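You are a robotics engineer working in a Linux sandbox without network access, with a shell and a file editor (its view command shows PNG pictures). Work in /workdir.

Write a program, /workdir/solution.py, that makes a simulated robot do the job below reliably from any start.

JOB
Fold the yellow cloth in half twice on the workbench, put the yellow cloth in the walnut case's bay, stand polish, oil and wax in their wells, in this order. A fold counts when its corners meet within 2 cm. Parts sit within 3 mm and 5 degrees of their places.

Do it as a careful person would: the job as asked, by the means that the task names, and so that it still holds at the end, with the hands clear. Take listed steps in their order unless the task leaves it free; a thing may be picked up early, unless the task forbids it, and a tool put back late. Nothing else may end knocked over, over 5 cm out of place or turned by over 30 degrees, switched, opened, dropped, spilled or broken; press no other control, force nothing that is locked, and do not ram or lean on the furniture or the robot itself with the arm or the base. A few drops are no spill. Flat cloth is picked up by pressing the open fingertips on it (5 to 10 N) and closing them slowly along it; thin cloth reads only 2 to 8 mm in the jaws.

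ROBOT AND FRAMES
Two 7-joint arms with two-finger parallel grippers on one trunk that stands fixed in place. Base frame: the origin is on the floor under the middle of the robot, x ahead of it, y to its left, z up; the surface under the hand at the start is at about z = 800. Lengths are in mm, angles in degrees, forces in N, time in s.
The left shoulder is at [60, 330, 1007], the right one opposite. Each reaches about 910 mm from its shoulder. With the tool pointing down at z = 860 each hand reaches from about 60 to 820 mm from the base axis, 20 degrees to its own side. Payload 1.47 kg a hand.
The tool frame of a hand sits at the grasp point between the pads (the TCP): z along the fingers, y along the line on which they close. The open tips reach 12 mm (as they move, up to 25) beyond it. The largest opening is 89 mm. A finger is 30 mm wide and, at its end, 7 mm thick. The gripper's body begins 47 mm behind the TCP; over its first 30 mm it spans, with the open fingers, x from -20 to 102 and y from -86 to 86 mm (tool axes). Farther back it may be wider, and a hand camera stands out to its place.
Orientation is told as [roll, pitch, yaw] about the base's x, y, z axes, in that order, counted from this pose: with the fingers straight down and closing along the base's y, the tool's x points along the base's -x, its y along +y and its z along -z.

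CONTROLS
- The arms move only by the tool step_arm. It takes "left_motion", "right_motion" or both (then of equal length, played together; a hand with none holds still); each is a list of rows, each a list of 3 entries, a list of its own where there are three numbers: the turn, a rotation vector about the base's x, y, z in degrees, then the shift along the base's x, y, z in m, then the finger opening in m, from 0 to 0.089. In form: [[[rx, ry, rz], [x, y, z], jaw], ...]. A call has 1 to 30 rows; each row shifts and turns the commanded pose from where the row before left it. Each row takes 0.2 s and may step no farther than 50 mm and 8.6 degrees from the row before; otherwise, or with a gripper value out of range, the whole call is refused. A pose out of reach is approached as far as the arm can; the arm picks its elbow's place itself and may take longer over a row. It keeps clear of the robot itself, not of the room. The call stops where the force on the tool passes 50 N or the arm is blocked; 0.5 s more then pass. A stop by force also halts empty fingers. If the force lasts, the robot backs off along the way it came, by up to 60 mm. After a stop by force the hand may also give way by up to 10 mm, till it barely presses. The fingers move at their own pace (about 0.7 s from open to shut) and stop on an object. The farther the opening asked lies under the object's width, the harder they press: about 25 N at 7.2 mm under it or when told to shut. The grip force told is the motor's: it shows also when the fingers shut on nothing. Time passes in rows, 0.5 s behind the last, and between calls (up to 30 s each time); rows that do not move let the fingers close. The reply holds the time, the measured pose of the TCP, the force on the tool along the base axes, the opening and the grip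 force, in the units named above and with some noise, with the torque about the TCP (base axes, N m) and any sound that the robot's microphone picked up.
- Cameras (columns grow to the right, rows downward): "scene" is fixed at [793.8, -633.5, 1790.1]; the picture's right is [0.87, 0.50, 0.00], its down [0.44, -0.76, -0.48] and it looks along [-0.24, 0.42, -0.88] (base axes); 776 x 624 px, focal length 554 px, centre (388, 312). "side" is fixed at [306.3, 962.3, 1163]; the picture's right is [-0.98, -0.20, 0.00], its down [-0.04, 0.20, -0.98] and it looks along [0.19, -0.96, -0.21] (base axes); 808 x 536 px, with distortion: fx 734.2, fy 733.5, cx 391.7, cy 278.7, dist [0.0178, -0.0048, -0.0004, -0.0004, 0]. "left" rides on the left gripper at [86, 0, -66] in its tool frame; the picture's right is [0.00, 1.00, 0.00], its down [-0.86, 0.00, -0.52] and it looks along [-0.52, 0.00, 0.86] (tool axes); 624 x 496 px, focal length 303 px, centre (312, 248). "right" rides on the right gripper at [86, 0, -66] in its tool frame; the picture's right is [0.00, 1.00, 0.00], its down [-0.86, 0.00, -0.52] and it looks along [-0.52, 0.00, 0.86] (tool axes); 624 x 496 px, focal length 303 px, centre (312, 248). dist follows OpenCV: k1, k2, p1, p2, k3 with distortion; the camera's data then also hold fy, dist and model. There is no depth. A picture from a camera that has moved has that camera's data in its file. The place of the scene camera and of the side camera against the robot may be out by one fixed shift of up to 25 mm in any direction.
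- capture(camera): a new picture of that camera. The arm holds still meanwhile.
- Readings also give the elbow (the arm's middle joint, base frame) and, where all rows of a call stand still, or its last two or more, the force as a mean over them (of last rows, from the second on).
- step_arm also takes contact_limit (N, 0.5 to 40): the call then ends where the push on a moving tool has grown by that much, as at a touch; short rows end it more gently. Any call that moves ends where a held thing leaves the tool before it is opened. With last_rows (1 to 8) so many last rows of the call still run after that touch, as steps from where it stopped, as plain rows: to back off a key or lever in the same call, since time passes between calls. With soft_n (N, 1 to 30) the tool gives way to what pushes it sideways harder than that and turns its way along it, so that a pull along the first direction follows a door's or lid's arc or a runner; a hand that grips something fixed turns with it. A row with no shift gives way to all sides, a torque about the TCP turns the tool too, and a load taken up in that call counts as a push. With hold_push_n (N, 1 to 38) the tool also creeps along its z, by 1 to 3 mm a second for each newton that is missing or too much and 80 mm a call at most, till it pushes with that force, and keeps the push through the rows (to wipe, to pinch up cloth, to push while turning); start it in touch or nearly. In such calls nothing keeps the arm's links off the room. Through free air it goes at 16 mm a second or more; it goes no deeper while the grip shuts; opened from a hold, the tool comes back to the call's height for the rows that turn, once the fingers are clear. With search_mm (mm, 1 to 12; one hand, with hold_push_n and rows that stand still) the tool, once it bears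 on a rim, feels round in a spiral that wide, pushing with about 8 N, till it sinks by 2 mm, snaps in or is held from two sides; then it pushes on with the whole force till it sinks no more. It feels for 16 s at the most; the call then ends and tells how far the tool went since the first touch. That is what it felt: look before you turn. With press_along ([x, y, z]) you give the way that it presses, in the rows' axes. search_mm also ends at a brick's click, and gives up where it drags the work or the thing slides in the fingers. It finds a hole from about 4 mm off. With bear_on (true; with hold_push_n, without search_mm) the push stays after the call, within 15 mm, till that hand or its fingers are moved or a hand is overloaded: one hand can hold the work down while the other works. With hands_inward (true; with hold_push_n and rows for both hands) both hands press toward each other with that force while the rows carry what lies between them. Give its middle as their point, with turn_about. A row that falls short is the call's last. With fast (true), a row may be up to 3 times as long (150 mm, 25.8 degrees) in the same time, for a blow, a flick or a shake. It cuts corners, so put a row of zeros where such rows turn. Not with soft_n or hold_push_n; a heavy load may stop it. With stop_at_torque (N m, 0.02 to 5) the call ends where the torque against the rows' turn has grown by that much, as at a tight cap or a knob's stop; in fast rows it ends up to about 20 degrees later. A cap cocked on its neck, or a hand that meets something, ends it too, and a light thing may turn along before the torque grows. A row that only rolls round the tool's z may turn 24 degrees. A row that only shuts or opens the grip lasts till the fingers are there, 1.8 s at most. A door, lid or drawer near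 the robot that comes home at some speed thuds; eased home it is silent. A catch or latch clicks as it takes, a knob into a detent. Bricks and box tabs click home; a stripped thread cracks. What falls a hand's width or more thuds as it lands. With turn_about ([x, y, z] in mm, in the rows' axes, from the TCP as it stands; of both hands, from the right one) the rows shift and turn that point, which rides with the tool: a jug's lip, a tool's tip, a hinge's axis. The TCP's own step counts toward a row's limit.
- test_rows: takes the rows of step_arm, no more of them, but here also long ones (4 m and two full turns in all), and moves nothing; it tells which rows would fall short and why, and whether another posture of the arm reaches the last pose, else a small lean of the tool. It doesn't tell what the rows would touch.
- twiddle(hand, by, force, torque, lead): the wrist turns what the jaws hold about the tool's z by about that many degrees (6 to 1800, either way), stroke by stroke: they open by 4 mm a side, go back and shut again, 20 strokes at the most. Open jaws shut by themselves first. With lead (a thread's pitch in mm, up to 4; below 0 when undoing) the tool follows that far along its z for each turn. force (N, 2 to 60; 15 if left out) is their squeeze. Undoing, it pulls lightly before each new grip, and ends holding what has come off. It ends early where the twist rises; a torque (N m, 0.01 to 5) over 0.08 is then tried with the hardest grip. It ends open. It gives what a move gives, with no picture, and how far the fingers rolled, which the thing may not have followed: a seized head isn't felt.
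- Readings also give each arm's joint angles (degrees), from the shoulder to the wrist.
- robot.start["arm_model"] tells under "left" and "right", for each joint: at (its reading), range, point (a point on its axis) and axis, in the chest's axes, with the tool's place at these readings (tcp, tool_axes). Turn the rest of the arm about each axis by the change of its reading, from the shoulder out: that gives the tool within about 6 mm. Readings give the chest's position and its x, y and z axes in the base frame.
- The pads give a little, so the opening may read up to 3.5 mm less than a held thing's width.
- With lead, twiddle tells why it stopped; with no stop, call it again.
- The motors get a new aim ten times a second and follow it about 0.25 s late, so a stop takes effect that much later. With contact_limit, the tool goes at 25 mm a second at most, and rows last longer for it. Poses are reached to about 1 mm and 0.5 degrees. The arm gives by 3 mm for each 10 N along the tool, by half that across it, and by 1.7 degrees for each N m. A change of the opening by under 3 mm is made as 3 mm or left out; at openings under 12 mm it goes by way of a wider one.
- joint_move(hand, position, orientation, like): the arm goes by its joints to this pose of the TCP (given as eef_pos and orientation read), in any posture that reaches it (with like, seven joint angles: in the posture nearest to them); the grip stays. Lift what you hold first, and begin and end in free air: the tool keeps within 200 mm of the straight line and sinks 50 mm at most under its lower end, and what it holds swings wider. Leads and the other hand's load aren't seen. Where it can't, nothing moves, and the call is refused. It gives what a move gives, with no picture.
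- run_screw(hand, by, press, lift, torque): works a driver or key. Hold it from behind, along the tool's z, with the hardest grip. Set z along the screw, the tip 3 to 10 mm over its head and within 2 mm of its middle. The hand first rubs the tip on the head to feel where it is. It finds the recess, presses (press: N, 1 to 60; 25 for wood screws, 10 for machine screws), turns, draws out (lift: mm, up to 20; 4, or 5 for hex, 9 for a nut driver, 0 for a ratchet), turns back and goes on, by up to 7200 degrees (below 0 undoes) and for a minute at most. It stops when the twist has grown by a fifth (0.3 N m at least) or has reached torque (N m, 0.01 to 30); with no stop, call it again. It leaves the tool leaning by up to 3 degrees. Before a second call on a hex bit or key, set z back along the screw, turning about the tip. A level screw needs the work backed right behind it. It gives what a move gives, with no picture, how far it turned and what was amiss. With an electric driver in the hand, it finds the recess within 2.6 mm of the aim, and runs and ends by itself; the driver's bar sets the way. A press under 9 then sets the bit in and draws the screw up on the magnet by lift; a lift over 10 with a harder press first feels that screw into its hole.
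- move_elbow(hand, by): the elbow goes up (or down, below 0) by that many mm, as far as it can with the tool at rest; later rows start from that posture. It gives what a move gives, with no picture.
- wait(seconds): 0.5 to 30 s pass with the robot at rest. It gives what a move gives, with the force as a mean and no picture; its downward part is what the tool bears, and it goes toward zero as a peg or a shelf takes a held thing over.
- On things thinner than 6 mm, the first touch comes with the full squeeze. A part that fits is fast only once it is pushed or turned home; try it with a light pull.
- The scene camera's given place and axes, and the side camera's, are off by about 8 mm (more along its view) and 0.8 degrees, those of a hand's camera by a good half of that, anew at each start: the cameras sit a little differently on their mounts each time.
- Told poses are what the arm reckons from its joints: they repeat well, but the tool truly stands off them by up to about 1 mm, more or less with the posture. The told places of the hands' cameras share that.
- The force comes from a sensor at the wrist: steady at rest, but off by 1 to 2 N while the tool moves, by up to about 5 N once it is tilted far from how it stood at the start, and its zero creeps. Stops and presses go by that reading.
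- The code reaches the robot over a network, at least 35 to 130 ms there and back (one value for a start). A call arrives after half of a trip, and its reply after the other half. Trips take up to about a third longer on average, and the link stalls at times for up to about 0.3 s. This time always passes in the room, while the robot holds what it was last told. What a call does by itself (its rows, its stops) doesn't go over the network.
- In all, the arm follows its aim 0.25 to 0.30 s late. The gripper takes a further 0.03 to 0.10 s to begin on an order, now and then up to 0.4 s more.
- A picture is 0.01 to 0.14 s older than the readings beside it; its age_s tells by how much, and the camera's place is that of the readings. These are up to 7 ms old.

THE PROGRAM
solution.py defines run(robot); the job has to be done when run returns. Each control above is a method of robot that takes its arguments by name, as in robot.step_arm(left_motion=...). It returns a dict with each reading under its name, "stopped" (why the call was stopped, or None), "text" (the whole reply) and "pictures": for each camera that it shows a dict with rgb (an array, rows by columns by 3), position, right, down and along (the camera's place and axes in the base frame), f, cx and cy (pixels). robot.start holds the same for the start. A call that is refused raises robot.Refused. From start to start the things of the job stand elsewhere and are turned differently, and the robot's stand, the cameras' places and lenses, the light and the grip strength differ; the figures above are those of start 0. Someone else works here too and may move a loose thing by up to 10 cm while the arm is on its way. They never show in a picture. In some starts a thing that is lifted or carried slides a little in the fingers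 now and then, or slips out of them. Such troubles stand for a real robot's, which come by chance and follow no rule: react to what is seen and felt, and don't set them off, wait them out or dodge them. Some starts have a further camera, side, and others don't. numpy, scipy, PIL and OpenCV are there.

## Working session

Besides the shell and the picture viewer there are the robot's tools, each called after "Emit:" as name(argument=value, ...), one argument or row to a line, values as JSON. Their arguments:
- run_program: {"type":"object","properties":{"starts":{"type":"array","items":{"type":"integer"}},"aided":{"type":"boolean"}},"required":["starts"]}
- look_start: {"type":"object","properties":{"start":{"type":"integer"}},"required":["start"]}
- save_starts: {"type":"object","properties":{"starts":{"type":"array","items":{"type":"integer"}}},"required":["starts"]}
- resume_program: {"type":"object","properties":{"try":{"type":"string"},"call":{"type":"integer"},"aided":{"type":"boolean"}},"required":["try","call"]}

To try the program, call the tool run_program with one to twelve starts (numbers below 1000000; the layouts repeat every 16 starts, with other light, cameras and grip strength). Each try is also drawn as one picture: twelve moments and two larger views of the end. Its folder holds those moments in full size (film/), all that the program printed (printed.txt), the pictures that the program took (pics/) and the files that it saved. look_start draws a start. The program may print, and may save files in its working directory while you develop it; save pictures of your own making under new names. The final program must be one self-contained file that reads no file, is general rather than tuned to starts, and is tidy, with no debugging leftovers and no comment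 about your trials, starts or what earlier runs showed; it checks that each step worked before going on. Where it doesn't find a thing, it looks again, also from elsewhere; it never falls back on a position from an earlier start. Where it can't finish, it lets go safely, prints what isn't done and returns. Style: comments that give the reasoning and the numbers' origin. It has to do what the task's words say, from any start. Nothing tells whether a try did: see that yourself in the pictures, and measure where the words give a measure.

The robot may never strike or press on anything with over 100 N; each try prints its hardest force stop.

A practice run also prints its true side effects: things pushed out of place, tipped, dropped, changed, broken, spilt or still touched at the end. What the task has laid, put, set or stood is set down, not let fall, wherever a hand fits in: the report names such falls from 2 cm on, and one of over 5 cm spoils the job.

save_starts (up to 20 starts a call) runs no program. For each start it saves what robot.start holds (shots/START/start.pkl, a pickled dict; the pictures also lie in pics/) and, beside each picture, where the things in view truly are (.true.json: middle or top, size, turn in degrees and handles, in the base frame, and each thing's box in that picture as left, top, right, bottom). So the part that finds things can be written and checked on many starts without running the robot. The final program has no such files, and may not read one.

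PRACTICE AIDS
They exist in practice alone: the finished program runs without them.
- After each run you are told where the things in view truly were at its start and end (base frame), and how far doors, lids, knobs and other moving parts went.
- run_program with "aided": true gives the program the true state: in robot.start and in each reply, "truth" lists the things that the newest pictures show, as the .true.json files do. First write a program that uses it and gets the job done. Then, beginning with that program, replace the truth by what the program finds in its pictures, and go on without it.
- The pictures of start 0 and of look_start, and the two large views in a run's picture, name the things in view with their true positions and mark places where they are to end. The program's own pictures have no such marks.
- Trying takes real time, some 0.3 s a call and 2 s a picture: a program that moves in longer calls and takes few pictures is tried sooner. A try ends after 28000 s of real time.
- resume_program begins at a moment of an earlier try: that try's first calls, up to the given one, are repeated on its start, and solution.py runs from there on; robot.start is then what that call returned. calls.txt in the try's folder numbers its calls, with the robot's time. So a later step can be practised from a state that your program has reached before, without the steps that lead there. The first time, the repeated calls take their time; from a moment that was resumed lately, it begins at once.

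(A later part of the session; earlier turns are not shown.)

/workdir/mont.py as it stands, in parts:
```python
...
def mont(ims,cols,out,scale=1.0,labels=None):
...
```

Emit:
run_program(
  starts=[0,1,2,4,5,6,9,11,12,13],
  aided=true,
)

```text
start 0: the program ran to its end; ended at 333 s after 142 calls; force stops 0; side effects: none; picture: runs/016_start0/film.png
truly, at the start (base frame, mm): yellow cloth middle [577.0, 200.0, 822.0], its own corners [[623.0, 234.0, 801.0], [542.0, 296.0, 801.0], [626.0, 258.0, 815.0], [552.0, 113.0, 805.0]], 21% lying open; workbench top [460.0, -80.0, 802.0], turned -90.0 degrees; walnut case's bay top [559.0, -274.0, 812.0], turned -92.0 degrees; walnut case middle [558.0, -314.0, 818.0], turned -92.0 degrees; guitar polish bottle middle [623.0, -512.0, 854.0], turned -89.0 degrees; fretboard oil bottle middle [548.0, -509.0, 846.0], turned -86.0 degrees; fret wax tin middle [473.0, -506.0, 822.0], turned -92.0 degrees; long hex key middle [699.0, -505.0, 814.0], turned -14.0 degrees; steel threaded insert middle [704.0, -370.0, 810.0], turned -72.0 degrees; black neck bolt middle [743.0, 19.0, 840.0], turned -100.0 degrees; cardboard sheet middle [622.0, -236.0, 802.0], turned -92.0 degrees; mahogany trial block middle [743.0, 19.0, 818.0], turned -100.0 degrees; brass threaded insert middle [737.0, -286.0, 810.0], turned -72.0 degrees; plywood board middle [628.0, -851.0, 977.0], turned -90.0 degrees; drill chuck middle [650.0, -850.0, 1132.0], turned to -0.2 degrees (shut 0.0, open 360.0); grip mat middle [635.0, -865.0, 972.0], its own corners [[502.0, -660.0, 972.0], [502.0, -1061.0, 972.0], [710.0, -1073.0, 972.0], [800.0, -660.0, 972.0]], 100% lying open
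truly, at the end (base frame, mm): yellow cloth middle [383.0, 88.0, 807.0], its own corners [[250.0, 167.0, 801.0], [527.0, 113.0, 804.0], [523.0, 149.0, 807.0], [261.0, 125.0, 814.0]], 41% lying open; workbench top [460.0, -80.0, 802.0], turned -90.0 degrees; walnut case's bay top [559.0, -274.0, 812.0], turned -92.0 degrees; walnut case middle [558.0, -314.0, 818.0], turned -92.0 degrees; guitar polish bottle middle [623.0, -512.0, 854.0], turned -89.0 degrees; fretboard oil bottle middle [548.0, -509.0, 846.0], turned -86.0 degrees; fret wax tin middle [473.0, -506.0, 822.0], turned -92.0 degrees; black neck bolt middle [744.0, 19.0, 840.0], turned -100.0 degrees; mahogany trial block middle [744.0, 19.0, 818.0], turned -100.0 degrees; cardboard sheet middle [622.0, -236.0, 802.0], turned -92.0 degrees; vise jaw middle [208.0, 530.0, 858.0], slid to 80.0 (shut 0.0, open 90.0); sanding block middle [770.0, 270.0, 815.0], turned -10.0 degrees; pencil middle [762.0, -152.0, 808.0], turned -84.0 degrees
truly, parts that move: drill chuck turns from 0 (shut) to 360 (open) degrees: -0.2 at the start, -0.2 to -0.2 on the way, -0.2 at the end; vise jaw slides from 0 (shut) to 90 (open) mm: 80 at the start, 80 to 80 on the way, 80 at the end; vise handle turns from 0 (shut) to 8100 (open) degrees: 7200 at the start, 7200 to 7200 on the way, 7200 at the end

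start 1: the program ran to its end; ended at 212 s after 83 calls; force stops 0; side effects: none; picture: runs/016_start1/film.png
truly, at the start (base frame, mm): yellow cloth middle [592.0, 291.0, 824.0], its own corners [[634.0, 300.0, 801.0], [585.0, 385.0, 801.0], [659.0, 342.0, 801.0], [552.0, 189.0, 804.0]], 22% lying open; workbench top [460.0, -30.0, 802.0], turned -90.0 degrees; walnut case's bay top [563.0, -225.0, 812.0], turned -93.0 degrees; walnut case middle [561.0, -265.0, 818.0], turned -93.0 degrees; guitar polish bottle middle [625.0, -463.0, 854.0], turned -89.0 degrees; fretboard oil bottle middle [550.0, -459.0, 846.0], turned -86.0 degrees; fret wax tin middle [475.0, -456.0, 822.0], turned -93.0 degrees; cardboard sheet middle [625.0, -187.0, 802.0], turned -92.0 degrees
truly, at the end (base frame, mm): yellow cloth middle [319.0, -230.0, 809.0], its own corners [[258.0, -169.0, 811.0], [274.0, -149.0, 801.0], [265.0, -136.0, 818.0], [221.0, -204.0, 801.0]], 29% lying open; workbench top [460.0, -30.0, 802.0], turned -90.0 degrees; walnut case's bay top [563.0, -225.0, 812.0], turned -93.0 degrees; walnut case middle [561.0, -265.0, 818.0], turned -93.0 degrees; guitar polish bottle middle [625.0, -463.0, 854.0], turned -89.0 degrees; fretboard oil bottle middle [550.0, -459.0, 846.0], turned -86.0 degrees; fret wax tin middle [475.0, -456.0, 822.0], turned -93.0 degrees; cardboard sheet middle [625.0, -187.0, 802.0], turned -92.0 degrees
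truly, parts that move: left bench drawer slides from 0 (shut) to 340 (open) mm: 0 at the start, 0 to 0 on the way, 0 at the end; right bench drawer slides from 0 (shut) to 340 (open) mm: 0 at the start, 0 to 0 on the way, 0 at the end; vise jaw slides from 0 (shut) to 90 (open) mm: 80 at the start, 80 to 80 on the way, 80 at the end; vise handle turns from 0 (shut) to 8100 (open) degrees: 7200 at the start, 7200 to 7200 on the way, 7200 at the end

start 2: the program ran to its end; ended at 406 s after 156 calls; force stops 0; side effects: none; picture: runs/016_start2/film.png
truly, at the start (base frame, mm): yellow cloth middle [652.0, 329.0, 820.0], its own corners [[688.0, 338.0, 801.0], [626.0, 420.0, 801.0], [705.0, 352.0, 801.0], [667.0, 214.0, 805.0]], 21% lying open; workbench top [510.0, 20.0, 802.0], turned -90.0 degrees; walnut case's bay top [622.0, -184.0, 812.0], turned -91.0 degrees; walnut case middle [621.0, -224.0, 818.0], turned -91.0 degrees; guitar polish bottle middle [691.0, -420.0, 854.0], turned -87.0 degrees; fretboard oil bottle middle [616.0, -419.0, 846.0], turned -84.0 degrees; fret wax tin middle [541.0, -418.0, 822.0], turned -91.0 degrees; plywood board middle [678.0, -751.0, 977.0], turned -90.0 degrees; grip mat middle [685.0, -765.0, 972.0], its own corners [[552.0, -560.0, 972.0], [552.0, -961.0, 972.0], [760.0, -973.0, 972.0], [850.0, -560.0, 972.0]], 100% lying open; drill chuck middle [700.0, -750.0, 1132.0], turned to -0.2 degrees (shut 0.0, open 360.0); drill press table middle [695.0, -756.0, 954.0], slid to 0.0 (shut 0.0, open 40.0); drill quill middle [700.0, -750.0, 1240.0], slid to 48.6 (shut 0.0, open 60.0)
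truly, at the end (base frame, mm): yellow cloth middle [446.0, 201.0, 808.0], its own corners [[399.0, 20.0, 802.0], [413.0, 215.0, 800.0], [475.0, 297.0, 825.0], [534.0, 110.0, 807.0]], 45% lying open; workbench top [510.0, 20.0, 802.0], turned -90.0 degrees; walnut case's bay top [622.0, -184.0, 812.0], turned -91.0 degrees; walnut case middle [621.0, -224.0, 818.0], turned -91.0 degrees; guitar polish bottle middle [691.0, -420.0, 854.0], turned -87.0 degrees; fretboard oil bottle middle [616.0, -419.0, 846.0], turned -84.0 degrees; fret wax tin middle [541.0, -418.0, 822.0], turned -91.0 degrees; left bench drawer middle [472.0, 250.0, 678.0], slid to 0.0 (shut 0.0, open 340.0); sanding block middle [820.0, 370.0, 815.0], turned -10.0 degrees; vise jaw middle [258.0, 630.0, 858.0], slid to 80.0 (shut 0.0, open 90.0); black neck bolt middle [799.0, 113.0, 840.0], turned -99.0 degrees; mahogany trial block middle [799.0, 113.0, 818.0], turned -99.0 degrees; hard felt block middle [810.0, 580.0, 811.0], turned -75.0 degrees; right bench drawer middle [472.0, -330.0, 678.0], slid to 0.0 (shut 0.0, open 340.0); vise handle middle [171.0, 630.0, 840.0], turned to 7200.0 degrees (shut 0.0, open 8100.0); finishing oil bottle middle [670.0, 720.0, 874.0], turned -80.0 degrees
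truly, parts that move: drill chuck turns from 0 (shut) to 360 (open) degrees: -0.2 at the start, -0.2 to -0.2 on the way, -0.2 at the end; drill press table slides from 0 (shut) to 40 (open) mm: 0 at the start, 0 to 0 on the way, 0 at the end; drill quill slides from 0 (shut) to 60 (open) mm: 48.6 at the start, 48.6 to 48.6 on the way, 48.6 at the end; left bench drawer slides from 0 (shut) to 340 (open) mm: 0 at the start, 0 to 0 on the way, 0 at the end; right bench drawer slides from 0 (shut) to 340 (open) mm: 0 at the start, 0 to 0 on the way, 0 at the end; vise jaw slides from 0 (shut) to 90 (open) mm: 80 at the start, 80 to 80 on the way, 80 at the end; vise handle turns from 0 (shut) to 8100 (open) degrees: 7200 at the start, 7200 to 7200 on the way, 7200 at the end

start 4: the program ran to its end; ended at 218 s after 95 calls; force stops 0; side effects: none; picture: runs/016_start4/film.png
truly, at the start (base frame, mm): yellow cloth middle [609.0, 487.0, 821.0], its own corners [[653.0, 499.0, 801.0], [613.0, 612.0, 801.0], [661.0, 513.0, 827.0], [551.0, 401.0, 801.0]], 21% lying open; workbench top [510.0, 170.0, 802.0], turned -90.0 degrees; walnut case's bay top [617.0, -36.0, 812.0], turned -89.0 degrees; walnut case middle [618.0, -76.0, 818.0], turned -89.0 degrees; guitar polish bottle middle [695.0, -270.0, 854.0], turned -85.0 degrees; fretboard oil bottle middle [620.0, -271.0, 846.0], turned -82.0 degrees; fret wax tin middle [545.0, -273.0, 822.0], turned -89.0 degrees; drill chuck middle [700.0, -600.0, 1132.0], turned to -0.2 degrees (shut 0.0, open 360.0); plywood board middle [678.0, -601.0, 977.0], turned -90.0 degrees; grip mat middle [685.0, -615.0, 972.0], its own corners [[552.0, -410.0, 972.0], [552.0, -811.0, 972.0], [760.0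, -823.0, 972.0], [850.0, -410.0, 972.0]], 100% lying open; drill press table middle [695.0, -606.0, 954.0], slid to 0.0 (shut 0.0, open 40.0); drill quill middle [700.0, -600.0, 1240.0], slid to 48.6 (shut 0.0, open 60.0); guitar neck middle [702.0, -863.0, 996.0], turned -90.0 degrees; cardboard sheet middle [677.0, 5.0, 802.0], turned -88.0 degrees; black neck bolt middle [784.0, 267.0, 840.0], turned -97.0 degrees
truly, at the end (base frame, mm): yellow cloth middle [380.0, -37.0, 803.0], its own corners [[318.0, 34.0, 801.0], [308.0, 27.0, 812.0], [305.0, 30.0, 803.0], [309.0, 29.0, 801.0]], 26% lying open; workbench top [510.0, 170.0, 802.0], turned -90.0 degrees; walnut case's bay top [618.0, -35.0, 812.0], turned -89.0 degrees; walnut case middle [619.0, -75.0, 818.0], turned -89.0 degrees; guitar polish bottle middle [695.0, -268.0, 854.0], turned -85.0 degrees; fretboard oil bottle middle [620.0, -270.0, 846.0], turned -83.0 degrees; fret wax tin middle [545.0, -271.0, 822.0], turned -89.0 degrees; cardboard sheet middle [678.0, 6.0, 802.0], turned -88.0 degrees
truly, parts that move: drill chuck turns from 0 (shut) to 360 (open) degrees: -0.2 at the start, -0.2 to -0.2 on the way, -0.2 at the end; drill press table slides from 0 (shut) to 40 (open) mm: 0 at the start, 0 to 0 on the way, 0 at the end; drill quill slides from 0 (shut) to 60 (open) mm: 48.6 at the start, 48.6 to 48.6 on the way, 48.6 at the end; vise jaw slides from 0 (shut) to 90 (open) mm: 80 at the start, 80 to 80 on the way, 80 at the end; vise handle turns from 0 (shut) to 8100 (open) degrees: 7200 at the start, 7200 to 7200 on the way, 7200 at the end

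start 5: the program ran to its end; ended at 174 s after 112 calls; force stops 0; side effects: none; picture: runs/016_start5/film.png
truly, at the start (base frame, mm): yellow cloth middle [669.0, 200.0, 817.0], its own corners [[698.0, 209.0, 801.0], [650.0, 285.0, 801.0], [712.0, 264.0, 805.0], [630.0, 132.0, 811.0]], 22% lying open; workbench top [510.0, -130.0, 802.0], turned -90.0 degrees; walnut case's bay top [622.0, -310.0, 812.0], turned -91.0 degrees; walnut case middle [621.0, -350.0, 818.0], turned -91.0 degrees; guitar polish bottle middle [692.0, -546.0, 854.0], turned -87.0 degrees; fretboard oil bottle middle [617.0, -545.0, 846.0], turned -84.0 degrees; fret wax tin middle [542.0, -545.0, 822.0], turned -91.0 degrees; cardboard sheet middle [683.0, -271.0, 802.0], turned -90.0 degrees; right bench drawer middle [471.0, -480.0, 678.0], slid to 0.0 (shut 0.0, open 340.0); steel threaded insert middle [769.0, -402.0, 810.0], turned -71.0 degrees; long hex key middle [769.0, -538.0, 814.0], turned -13.0 degrees; brass threaded insert middle [800.0, -317.0, 810.0], turned -71.0 degrees
truly, at the end (base frame, mm): yellow cloth middle [463.0, 96.0, 812.0], its own corners [[496.0, 135.0, 801.0], [497.0, 209.0, 801.0], [340.0, 28.0, 801.0], [486.0, -68.0, 801.0]], 38% lying open; workbench top [510.0, -130.0, 802.0], turned -90.0 degrees; walnut case's bay top [622.0, -310.0, 812.0], turned -91.0 degrees; walnut case middle [621.0, -350.0, 818.0], turned -91.0 degrees; guitar polish bottle middle [692.0, -546.0, 854.0], turned -87.0 degrees; fretboard oil bottle middle [617.0, -545.0, 846.0], turned -84.0 degrees; fret wax tin middle [542.0, -545.0, 822.0], turned -91.0 degrees; left bench drawer middle [472.0, 100.0, 678.0], slid to 0.0 (shut 0.0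, open 340.0); vise jaw middle [258.0, 480.0, 858.0], slid to 80.0 (shut 0.0, open 90.0); sanding block middle [820.0, 220.0, 815.0], turned -10.0 degrees; black neck bolt middle [797.0, -12.0, 840.0], turned -99.0 degrees; mahogany trial block middle [797.0, -12.0, 818.0], turned -99.0 degrees; vise handle middle [171.0, 480.0, 840.0], turned to 7200.0 degrees (shut 0.0, open 8100.0)
truly, parts that move: right bench drawer slides from 0 (shut) to 340 (open) mm: 0 at the start, 0 to 0 on the way, 0 at the end; vise jaw slides from 0 (shut) to 90 (open) mm: 80 at the start, 80 to 80 on the way, 80 at the end; left bench drawer slides from 0 (shut) to 340 (open) mm: 0 at the start, 0 to 0 on the way, 0 at the end; vise handle turns from 0 (shut) to 8100 (open) degrees: 7200 at the start, 7200 to 7200 on the way, 7200 at the end

start 6: the program ran to its end; ended at 158 s after 59 calls; force stops 0; side effects: none; picture: runs/016_start6/film.png
truly, at the start (base frame, mm): yellow cloth middle [651.0, 343.0, 819.0], its own corners [[699.0, 365.0, 801.0], [617.0, 427.0, 801.0], [708.0, 338.0, 812.0], [635.0, 221.0, 805.0]], 21% lying open; workbench top [510.0, 20.0, 802.0], turned -90.0 degrees; walnut case's bay top [614.0, -183.0, 812.0], turned -90.0 degrees; walnut case middle [614.0, -223.0, 818.0], turned -90.0 degrees; guitar polish bottle middle [688.0, -417.0, 854.0], turned -86.0 degrees; fretboard oil bottle middle [613.0, -418.0, 846.0], turned -83.0 degrees; fret wax tin middle [538.0, -418.0, 822.0], turned -90.0 degrees; plywood board middle [678.0, -751.0, 977.0], turned -91.0 degrees; grip mat middle [685.0, -765.0, 972.0], its own corners [[552.0, -560.0, 972.0], [552.0, -961.0, 972.0], [760.0, -974.0, 972.0], [850.0, -560.0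, 972.0]], 100% lying open; drill chuck middle [700.0, -750.0, 1132.0], turned to -0.2 degrees (shut 0.0, open 360.0); left bench drawer middle [472.0, 250.0, 678.0], slid to 0.0 (shut 0.0, open 340.0); drill press table middle [695.0, -757.0, 954.0], slid to 0.0 (shut 0.0, open 40.0); cardboard sheet middle [674.0, -142.0, 802.0], turned -89.0 degrees; drill quill middle [700.0, -750.0, 1240.0], slid to 48.6 (shut 0.0, open 60.0)
truly, at the end (base frame, mm): yellow cloth middle [463.0, 120.0, 804.0], its own corners [[324.0, -27.0, 805.0], [603.0, -12.0, 806.0], [582.0, 273.0, 801.0], [335.0, 260.0, 801.0]], 91% lying open; workbench top [510.0, 20.0, 802.0], turned -90.0 degrees; walnut case's bay top [614.0, -183.0, 812.0], turned -90.0 degrees; walnut case middle [614.0, -223.0, 818.0], turned -90.0 degrees; guitar polish bottle middle [688.0, -417.0, 854.0], turned -86.0 degrees; fretboard oil bottle middle [613.0, -418.0, 846.0], turned -83.0 degrees; fret wax tin middle [538.0, -418.0, 822.0], turned -90.0 degrees; left bench drawer middle [472.0, 250.0, 678.0], slid to 0.0 (shut 0.0, open 340.0); cardboard sheet middle [675.0, -142.0, 802.0], turned -89.0 degrees; black neck bolt middle [785.0, 118.0, 840.0], turned -98.0 degrees; mahogany trial block middle [785.0, 118.0, 818.0], turned -98.0 degrees; pencil middle [811.0, -52.0, 808.0], turned -82.0 degrees; brass threaded insert middle [792.0, -187.0, 810.0], turned -70.0 degrees; sanding block middle [820.0, 370.0, 815.0], turned -10.0 degrees; right bench drawer middle [471.0, -330.0, 678.0], slid to 0.0 (shut 0.0, open 340.0); steel threaded insert middle [762.0, -272.0, 810.0], turned -70.0 degrees
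truly, parts that move: drill chuck turns from 0 (shut) to 360 (open) degrees: -0.2 at the start, -0.2 to -0.2 on the way, -0.2 at the end; left bench drawer slides from 0 (shut) to 340 (open) mm: 0 at the start, 0 to 0 on the way, 0 at the end; drill press table slides from 0 (shut) to 40 (open) mm: 0 at the start, 0 to 0 on the way, 0 at the end; drill quill slides from 0 (shut) to 60 (open) mm: 48.6 at the start, 48.6 to 48.6 on the way, 48.6 at the end; right bench drawer slides from 0 (shut) to 340 (open) mm: 0 at the start, 0 to 0 on the way, 0 at the end; vise jaw slides from 0 (shut) to 90 (open) mm: 80 at the start, 80 to 80 on the way, 80 at the end; vise handle turns from 0 (shut) to 8100 (open) degrees: 7200 at the start, 7200 to 7200 on the way, 7200 at the end

start 9: the program ran to its end; ended at 458 s after 170 calls; force stops 0; side effects: none; picture: runs/016_start9/film.png
truly, at the start (base frame, mm): yellow cloth middle [680.0, 196.0, 823.0], its own corners [[731.0, 216.0, 801.0], [656.0, 312.0, 801.0], [735.0, 246.0, 824.0], [640.0, 72.0, 805.0]], 21% lying open; workbench top [560.0, -130.0, 802.0], turned -90.0 degrees; walnut case's bay top [659.0, -322.0, 812.0], turned -92.0 degrees; walnut case middle [657.0, -362.0, 818.0], turned -92.0 degrees; guitar polish bottle middle [724.0, -559.0, 854.0], turned -88.0 degrees; fretboard oil bottle middle [649.0, -557.0, 846.0], turned -85.0 degrees; fret wax tin middle [574.0, -555.0, 822.0], turned -92.0 degrees
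truly, at the end (base frame, mm): yellow cloth middle [429.0, -321.0, 806.0], its own corners [[364.0, -242.0, 801.0], [407.0, -244.0, 807.0], [337.0, -284.0, 801.0], [335.0, -288.0, 806.0]], 29% lying open; workbench top [560.0, -130.0, 802.0], turned -90.0 degrees; walnut case's bay top [665.0, -324.0, 812.0], turned -93.0 degrees; walnut case middle [663.0, -364.0, 818.0], turned -93.0 degrees; guitar polish bottle middle [726.0, -562.0, 854.0], turned -89.0 degrees; fretboard oil bottle middle [652.0, -559.0, 846.0], turned -86.0 degrees; fret wax tin middle [577.0, -555.0, 822.0], turned -93.0 degrees; vise jaw middle [308.0, 480.0, 858.0], slid to 80.0 (shut 0.0, open 90.0); vise handle middle [221.0, 480.0, 840.0], turned to 7200.0 degrees (shut 0.0, open 8100.0); cardboard sheet middle [728.0, -287.0, 802.0], turned -92.0 degrees
truly, parts that move: vise jaw slides from 0 (shut) to 90 (open) mm: 80 at the start, 80 to 80 on the way, 80 at the end; vise handle turns from 0 (shut) to 8100 (open) degrees: 7200 at the start, 7200 to 7200 on the way, 7200 at the end

start 11: the program ran to its end; ended at 344 s after 123 calls; force stops 0; side effects: none; picture: runs/016_start11/film.png
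truly, at the start (base frame, mm): yellow cloth middle [626.0, 340.0, 820.0], its own corners [[664.0, 367.0, 801.0], [594.0, 449.0, 811.0], [676.0, 392.0, 819.0], [563.0, 245.0, 804.0]], 24% lying open; workbench top [510.0, 20.0, 802.0], turned -90.0 degrees; walnut case's bay top [627.0, -177.0, 812.0], turned -91.0 degrees; walnut case middle [626.0, -217.0, 818.0], turned -91.0 degrees; guitar polish bottle middle [694.0, -414.0, 854.0], turned -88.0 degrees; fretboard oil bottle middle [619.0, -412.0, 846.0], turned -85.0 degrees; fret wax tin middle [544.0, -410.0, 822.0], turned -91.0 degrees; drill chuck middle [700.0, -750.0, 1132.0], turned to -0.2 degrees (shut 0.0, open 360.0); drill quill middle [700.0, -750.0, 1240.0], slid to 48.6 (shut 0.0, open 60.0); plywood board middle [678.0, -751.0, 977.0], turned -91.0 degrees; grip mat middle [685.0, -765.0, 972.0], its own corners [[552.0, -560.0, 972.0], [552.0, -961.0, 972.0], [760.0, -974.0, 972.0], [850.0, -560.0, 972.0]], 100% lying open; drill press table middle [695.0, -757.0, 954.0], slid to 0.0 (shut 0.0, open 40.0)
truly, at the end (base frame, mm): yellow cloth middle [381.0, -169.0, 803.0], its own corners [[311.0, -102.0, 801.0], [320.0, -98.0, 801.0], [312.0, -103.0, 813.0], [316.0, -114.0, 816.0]], 26% lying open; workbench top [510.0, 20.0, 802.0], turned -90.0 degrees; walnut case's bay top [631.0, -178.0, 812.0], turned -92.0 degrees; walnut case middle [630.0, -218.0, 818.0], turned -92.0 degrees; guitar polish bottle middle [695.0, -415.0, 854.0], turned -88.0 degrees; fretboard oil bottle middle [620.0, -413.0, 846.0], turned -85.0 degrees; fret wax tin middle [545.0, -410.0, 822.0], turned -92.0 degrees; cardboard sheet middle [693.0, -140.0, 802.0], turned -91.0 degrees
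truly, parts that move: drill chuck turns from 0 (shut) to 360 (open) degrees: -0.2 at the start, -0.2 to -0.2 on the way, -0.2 at the end; drill quill slides from 0 (shut) to 60 (open) mm: 48.6 at the start, 48.6 to 48.6 on the way, 48.6 at the end; drill press table slides from 0 (shut) to 40 (open) mm: 0 at the start, 0 to 0 on the way, 0 at the end; left bench drawer slides from 0 (shut) to 340 (open) mm: 0 at the start, 0 to 0 on the way, 0 at the end; right bench drawer slides from 0 (shut) to 340 (open) mm: 0 at the start, 0 to 0 on the way, 0 at the end; vise jaw slides from 0 (shut) to 90 (open) mm: 80 at the start, 80 to 80 on the way, 80 at the end; vise handle turns from 0 (shut) to 8100 (open) degrees: 7200 at the start, 7200 to 7200 on the way, 7200 at the end

start 12: the program ran to its end; ended at 211 s after 89 calls; force stops 0; side effects: none; picture: runs/016_start12/film.png
truly, at the start (base frame, mm): yellow cloth middle [585.0, 186.0, 826.0], its own corners [[636.0, 189.0, 801.0], [589.0, 273.0, 801.0], [632.0, 197.0, 840.0], [557.0, 75.0, 805.0]], 20% lying open; workbench top [460.0, -130.0, 802.0], turned -90.0 degrees; walnut case's bay top [570.0, -317.0, 812.0], turned -91.0 degrees; walnut case middle [570.0, -357.0, 818.0], turned -91.0 degrees; guitar polish bottle middle [641.0, -553.0, 854.0], turned -87.0 degrees; fretboard oil bottle middle [566.0, -552.0, 846.0], turned -84.0 degrees; fret wax tin middle [491.0, -551.0, 822.0], turned -91.0 degrees; black neck bolt middle [747.0, -19.0, 840.0], turned -99.0 degrees; cardboard sheet middle [632.0, -278.0, 802.0], turned -90.0 degrees; mahogany trial block middle [747.0, -19.0, 818.0], turned -99.0 degrees
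truly, at the end (base frame, mm): yellow cloth middle [335.0, -314.0, 805.0], its own corners [[277.0, -243.0, 801.0], [265.0, -250.0, 801.0], [262.0, -244.0, 805.0], [282.0, -258.0, 804.0]], 26% lying open; workbench top [460.0, -130.0, 802.0], turned -90.0 degrees; walnut case's bay top [570.0, -317.0, 812.0], turned -91.0 degrees; walnut case middle [570.0, -357.0, 818.0], turned -91.0 degrees; guitar polish bottle middle [641.0, -553.0, 854.0], turned -87.0 degrees; fretboard oil bottle middle [566.0, -552.0, 846.0], turned -84.0 degrees; fret wax tin middle [491.0, -551.0, 822.0], turned -91.0 degrees; vise jaw middle [208.0, 480.0, 858.0], slid to 80.0 (shut 0.0, open 90.0); cardboard sheet middle [632.0, -278.0, 802.0], turned -90.0 degrees; vise handle middle [121.0, 480.0, 840.0], turned to 7200.0 degrees (shut 0.0, open 8100.0)
truly, parts that move: vise jaw slides from 0 (shut) to 90 (open) mm: 80 at the start, 80 to 80 on the way, 80 at the end; vise handle turns from 0 (shut) to 8100 (open) degrees: 7200 at the start, 7200 to 7200 on the way, 7200 at the end

start 13: the program ran to its end; ended at 401 s after 151 calls; force stops 0; side effects: none; picture: runs/016_start13/film.png
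truly, at the start (base frame, mm): yellow cloth middle [637.0, 355.0, 818.0], its own corners [[681.0, 365.0, 801.0], [628.0, 442.0, 801.0], [701.0, 376.0, 816.0], [593.0, 258.0, 805.0]], 19% lying open; workbench top [510.0, 20.0, 802.0], turned -90.0 degrees; walnut case's bay top [615.0, -166.0, 812.0], turned -93.0 degrees; walnut case middle [613.0, -206.0, 818.0], turned -93.0 degrees; guitar polish bottle middle [675.0, -405.0, 854.0], turned -90.0 degrees; fretboard oil bottle middle [600.0, -401.0, 846.0], turned -87.0 degrees; fret wax tin middle [525.0, -396.0, 822.0], turned -93.0 degrees; plywood board middle [678.0, -751.0, 977.0], turned -91.0 degrees; grip mat middle [685.0, -765.0, 972.0], its own corners [[552.0, -560.0, 972.0], [552.0, -961.0, 972.0], [760.0, -974.0, 972.0], [850.0, -560.0, 972.0]], 100% lying open; drill chuck middle [700.0, -750.0, 1132.0], turned to -0.2 degrees (shut 0.0, open 360.0); drill press table middle [695.0, -757.0, 954.0], slid to 0.0 (shut 0.0, open 40.0); left bench drawer middle [472.0, 250.0, 678.0], slid to 0.0 (shut 0.0, open 340.0); drill quill middle [700.0, -750.0, 1240.0], slid to 48.6 (shut 0.0, open 60.0)
truly, at the end (base frame, mm): yellow cloth middle [438.0, 259.0, 812.0], its own corners [[402.0, 99.0, 803.0], [386.0, 183.0, 804.0], [520.0, 294.0, 815.0], [515.0, 290.0, 810.0]], 34% lying open; workbench top [510.0, 20.0, 802.0], turned -90.0 degrees; walnut case's bay top [615.0, -166.0, 812.0], turned -93.0 degrees; walnut case middle [613.0, -206.0, 818.0], turned -93.0 degrees; guitar polish bottle middle [675.0, -405.0, 854.0], turned -90.0 degrees; fretboard oil bottle middle [600.0, -401.0, 846.0], turned -87.0 degrees; fret wax tin middle [525.0, -397.0, 822.0], turned -93.0 degrees; sanding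 block middle [820.0, 370.0, 815.0], turned -10.0 degrees; vise jaw middle [258.0, 630.0, 858.0], slid to 80.0 (shut 0.0, open 90.0); black neck bolt middle [805.0, 124.0, 840.0], turned -101.0 degrees; mahogany trial block middle [805.0, 124.0, 818.0], turned -101.0 degrees; vise handle middle [171.0, 630.0, 840.0], turned to 7200.0 degrees (shut 0.0, open 8100.0); hard felt block middle [810.0, 580.0, 811.0], turned -75.0 degrees; finishing oil bottle middle [670.0, 720.0, 874.0], turned -80.0 degrees
truly, parts that move: drill chuck turns from 0 (shut) to 360 (open) degrees: -0.2 at the start, -0.2 to -0.2 on the way, -0.2 at the end; drill press table slides from 0 (shut) to 40 (open) mm: 0 at the start, 0 to 0 on the way, 0 at the end; left bench drawer slides from 0 (shut) to 340 (open) mm: 0 at the start, 0 to 0 on the way, 0 at the end; drill quill slides from 0 (shut) to 60 (open) mm: 48.6 at the start, 48.6 to 48.6 on the way, 48.6 at the end; vise jaw slides from 0 (shut) to 90 (open) mm: 80 at the start, 80 to 80 on the way, 80 at the end; vise handle turns from 0 (shut) to 8100 (open) degrees: 7200 at the start, 7200 to 7200 on the way, 7200 at the end
```

```bash
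cd /workdir && cat > seq.py <<'E'
import sys,glob,cv2,numpy as np,mont,re
# seq.py run starts... : one row per start
run=sys.argv[1]; rows=[]; cols=int(sys.argv[2]); sc=float(sys.argv[3]); ims=[]; lab=[]
for s in sys.argv[4:]:
    fs=sorted(glob.glob(f'runs/{run}_start{s}/L*.png'))
    ims+=[cv2.imread(f) for f in fs]; lab+=[f'{s}.{i}' for i in range(len(fs))]
    while len(ims)%cols: ims.append(np.zeros((10,10,3),np.uint8)); lab.append('')
mont.mont(ims,cols,'v/a.png',sc,lab)
E
for s in 0 1 2 4 5 6 9 11 12 13; do echo "== $s $(ls runs/016_start$s/L*.png | wc -l)"; grep -E "^(V|survey|FOLD|unfin)" runs/016_start$s/log.txt | cut -c1-150; grep -A6 "^FOLD" runs/016_start$s/log.txt | grep dist; done; python3 seq.py 016 8 0.55 0 1 2 4
```

```text
== 0 13
V {'hem': (28, 21), 'm1': (44, 20), 'm2': (44, 17, 6)}
survey 4 [0.2, 1.9, 3.1, 0.0, -0.5, 0.5] [558.2, -314.3, -92.5, 1.0] 204.0 [np.float64(0.93), np.float64(0.78), np.float64(0.91), np.float64(0.91)]
FOLD1
  dist 21:36 30:45
== 1 8
V {'hem': (30, 12), 'm1': (36, 24), 'm2': (44, 17, 6)}
survey 4 [2.7, 6.4, -3.8, 0.1, -0.1, 0.6] [561.7, -264.9, -93.1, 1.0] 204.0 [np.float64(0.96), np.float64(0.77), np.float64(0.56), np.float64(0.91)]
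FOLD1
FOLD2
  dist 10:27 32:17
  dist 10:27 20:34 21:23 30:51 31:76 32:82
== 2 14
V {'hem': (40, 17), 'm1': (28, 22), 'm2': (44, 17, 6)}
survey 4 [3.9, -3.3, 5.6, 0.4, -0.0, -0.6] [621.0, -223.5, -90.7, 1.0] 254.0 [np.float64(0.64), np.float64(0.77), np.float64(0.93), np.float64(0.92)]
unfinished the cloth could not be spread
== 4 8
V {'hem': (30, 12), 'm1': (44, 20), 'm2': (44, 17, 6)}
survey 4 [3.1, 1.3, -12.9, -0.1, -0.5, -0.3] [618.0, -75.7, -88.8, 1.0] 250.0 [np.float64(0.91), np.float64(0.81), np.float64(0.88), np.float64(0.92)]
FOLD1
FOLD2
  dist 21:5 30:6
  dist 10:16 20:13 21:9 30:10 31:11 32:4
== 5 14
V {'hem': (28, 21), 'm1': (44, 20), 'm2': (36, 17, 8)}
survey 4 [-4.5, 0.3, 3.0, 0.1, -0.0, 0.2] [620.8, -349.7, -90.6, 1.0] 252.0 [np.float64(0.94), np.float64(0.8), np.float64(0.92), np.float64(0.92)]
unfinished the cloth could not be spread
== 6 5
V {'hem': (30, 12), 'm1': (44, 20), 'm2': (44, 17, 6)}
survey 4 [-0.4, -2.7, -8.6, -0.2, -0.2, 0.6] [614.7, -222.9, -90.2, 1.0] 256.0 [np.float64(0.93), np.float64(0.86), np.float64(0.92), np.float64(0.94)
== 9 16
V {'hem': (40, 17), 'm1': (36, 24), 'm2': (44, 17, 6)}
survey 4 [3.1, 2.1, 0.5, 0.2, -0.2, 0.0] [657.0, -361.7, -91.8, 1.0] 302.0 [np.float64(0.87), np.float64(0.76), np.float64(0.86), np.float64(0.93)]
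FOLD1
FOLD2
  dist 21:14 30:39
  dist 10:43 20:49 21:80 30:54 31:84 32:6
== 11 12
V {'hem': (40, 17), 'm1': (44, 20), 'm2': (44, 17, 6)}
survey 4 [-2.9, 0.4, -3.0, 0.2, -0.3, 0.4] [626.4, -216.9, -91.9, 1.0] 252.0 [np.float64(0.87), np.float64(0.82), np.float64(0.85), np.float64(0.92)]
FOLD1
FOLD2
  dist 10:8 32:21
  dist 10:9 20:12 21:15 30:19 31:22 32:12
== 12 9
V {'hem': (28, 21), 'm1': (36, 24), 'm2': (44, 9, 8)}
survey 4 [1.0, -1.7, -1.2, -0.2, -0.1, 0.6] [568.9, -356.6, -91.0, 1.0] 202.0 [np.float64(0.92), np.float64(0.78), np.float64(0.88), np.float64(0.9)]
FOLD1
FOLD2
  dist 10:6 32:26
  dist 10:13 20:15 21:7 30:16 31:19 32:24
== 13 14
V {'hem': (30, 12), 'm1': (36, 24), 'm2': (44, 9, 8)}
survey 4 [1.0, -1.8, 2.1, -0.4, -0.0, 0.5] [611.6, -206.9, -93.4, 1.0] 250.0 [np.float64(0.9), np.float64(0.76), np.float64(0.9), np.float64(0.91)]
unfinished the cloth could not be spread
```

View /workdir/v/a.png

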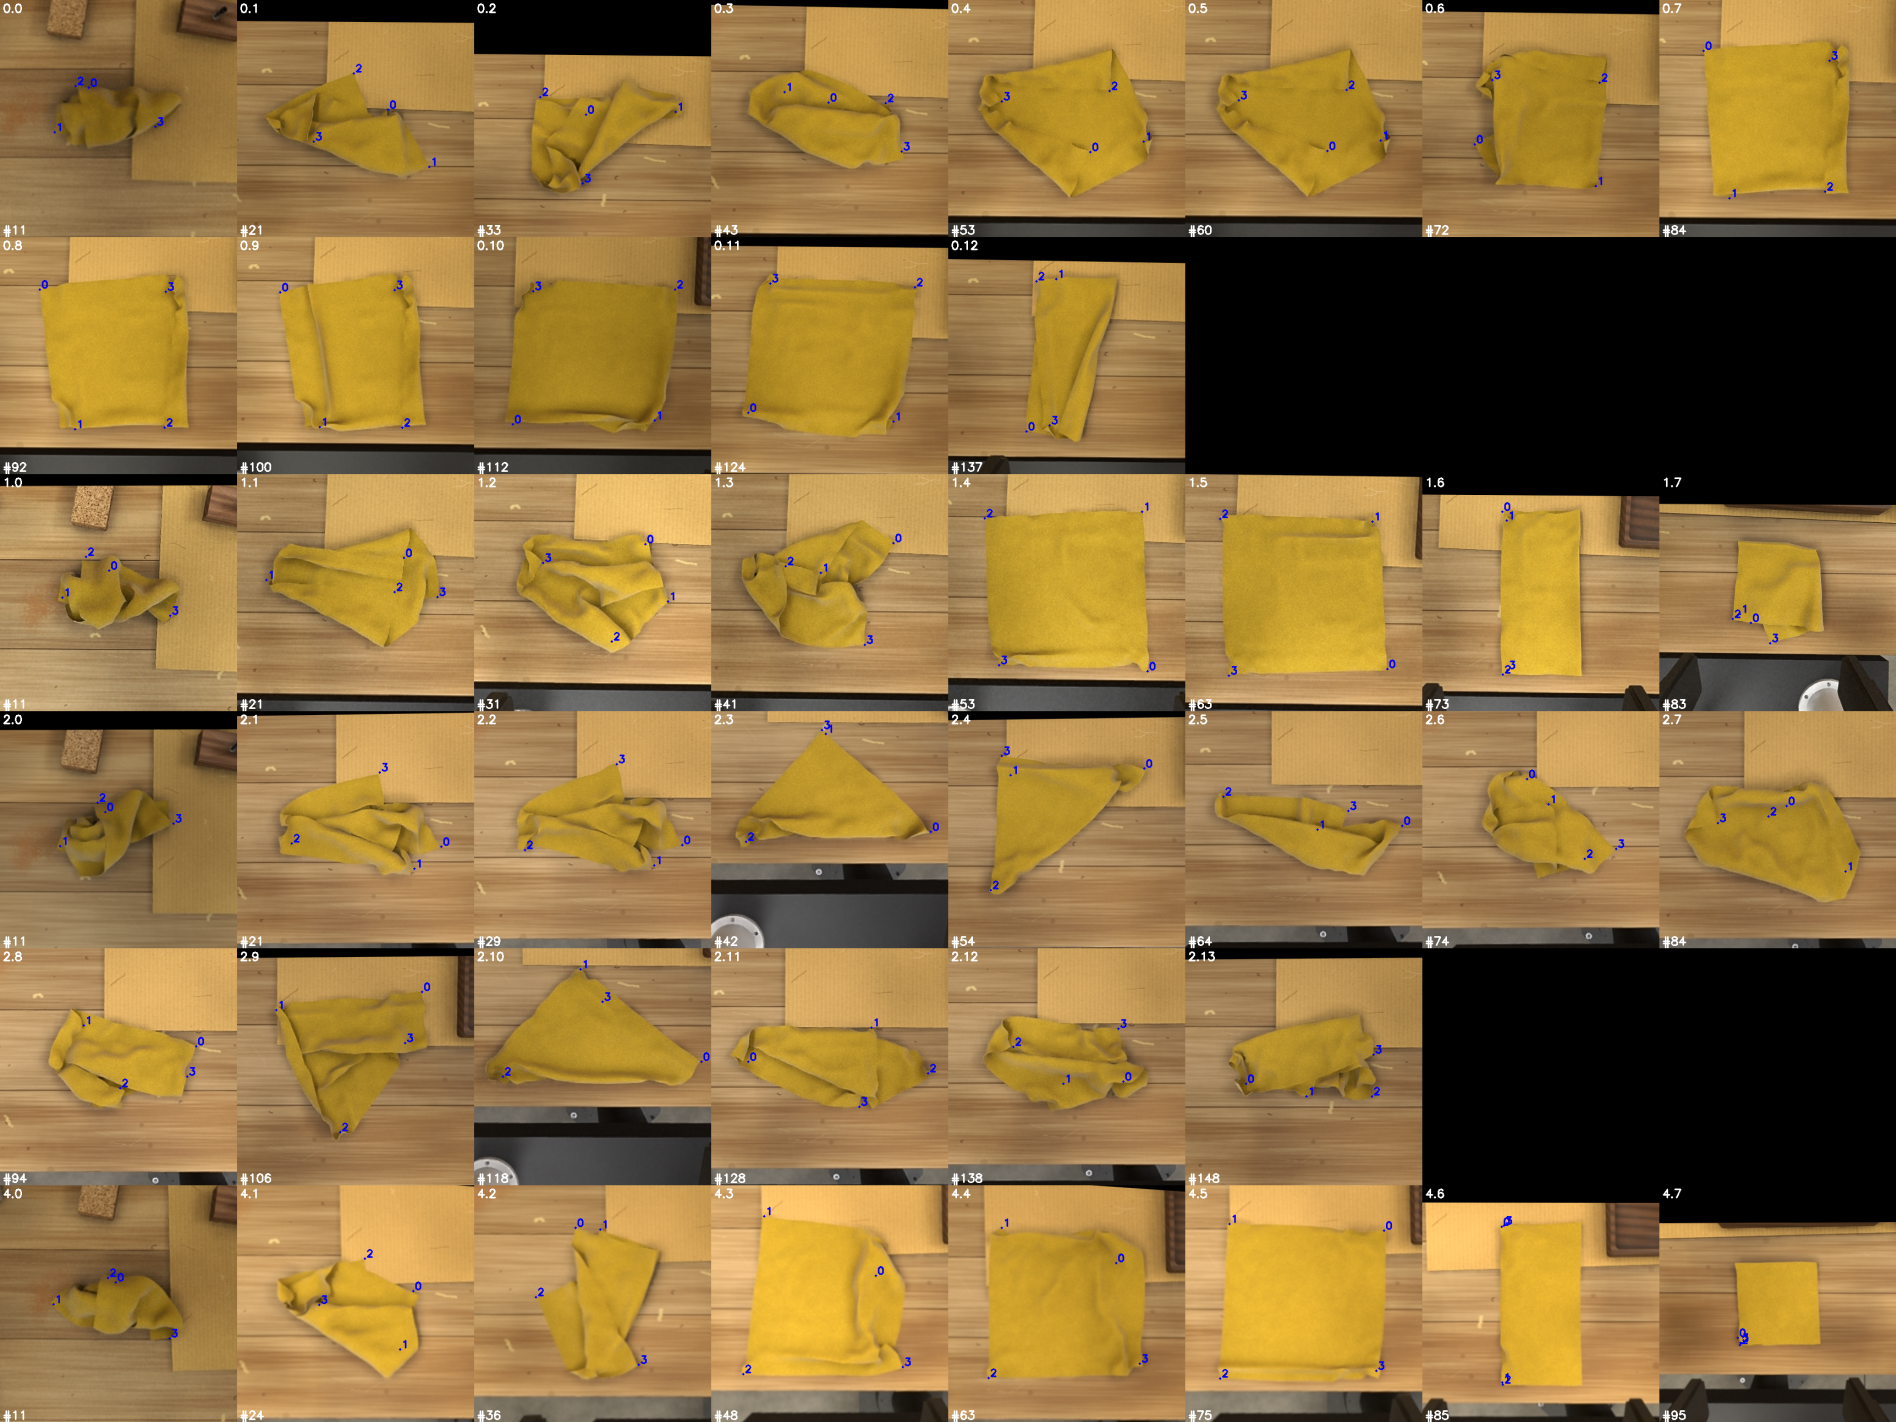

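```bash
cd /workdir && python3 seq.py 016 8 0.55 5 6 9 11 && cp v/a.png v/b.png && python3 seq.py 016 8 0.55 12 13
```

```text
(no output)
```

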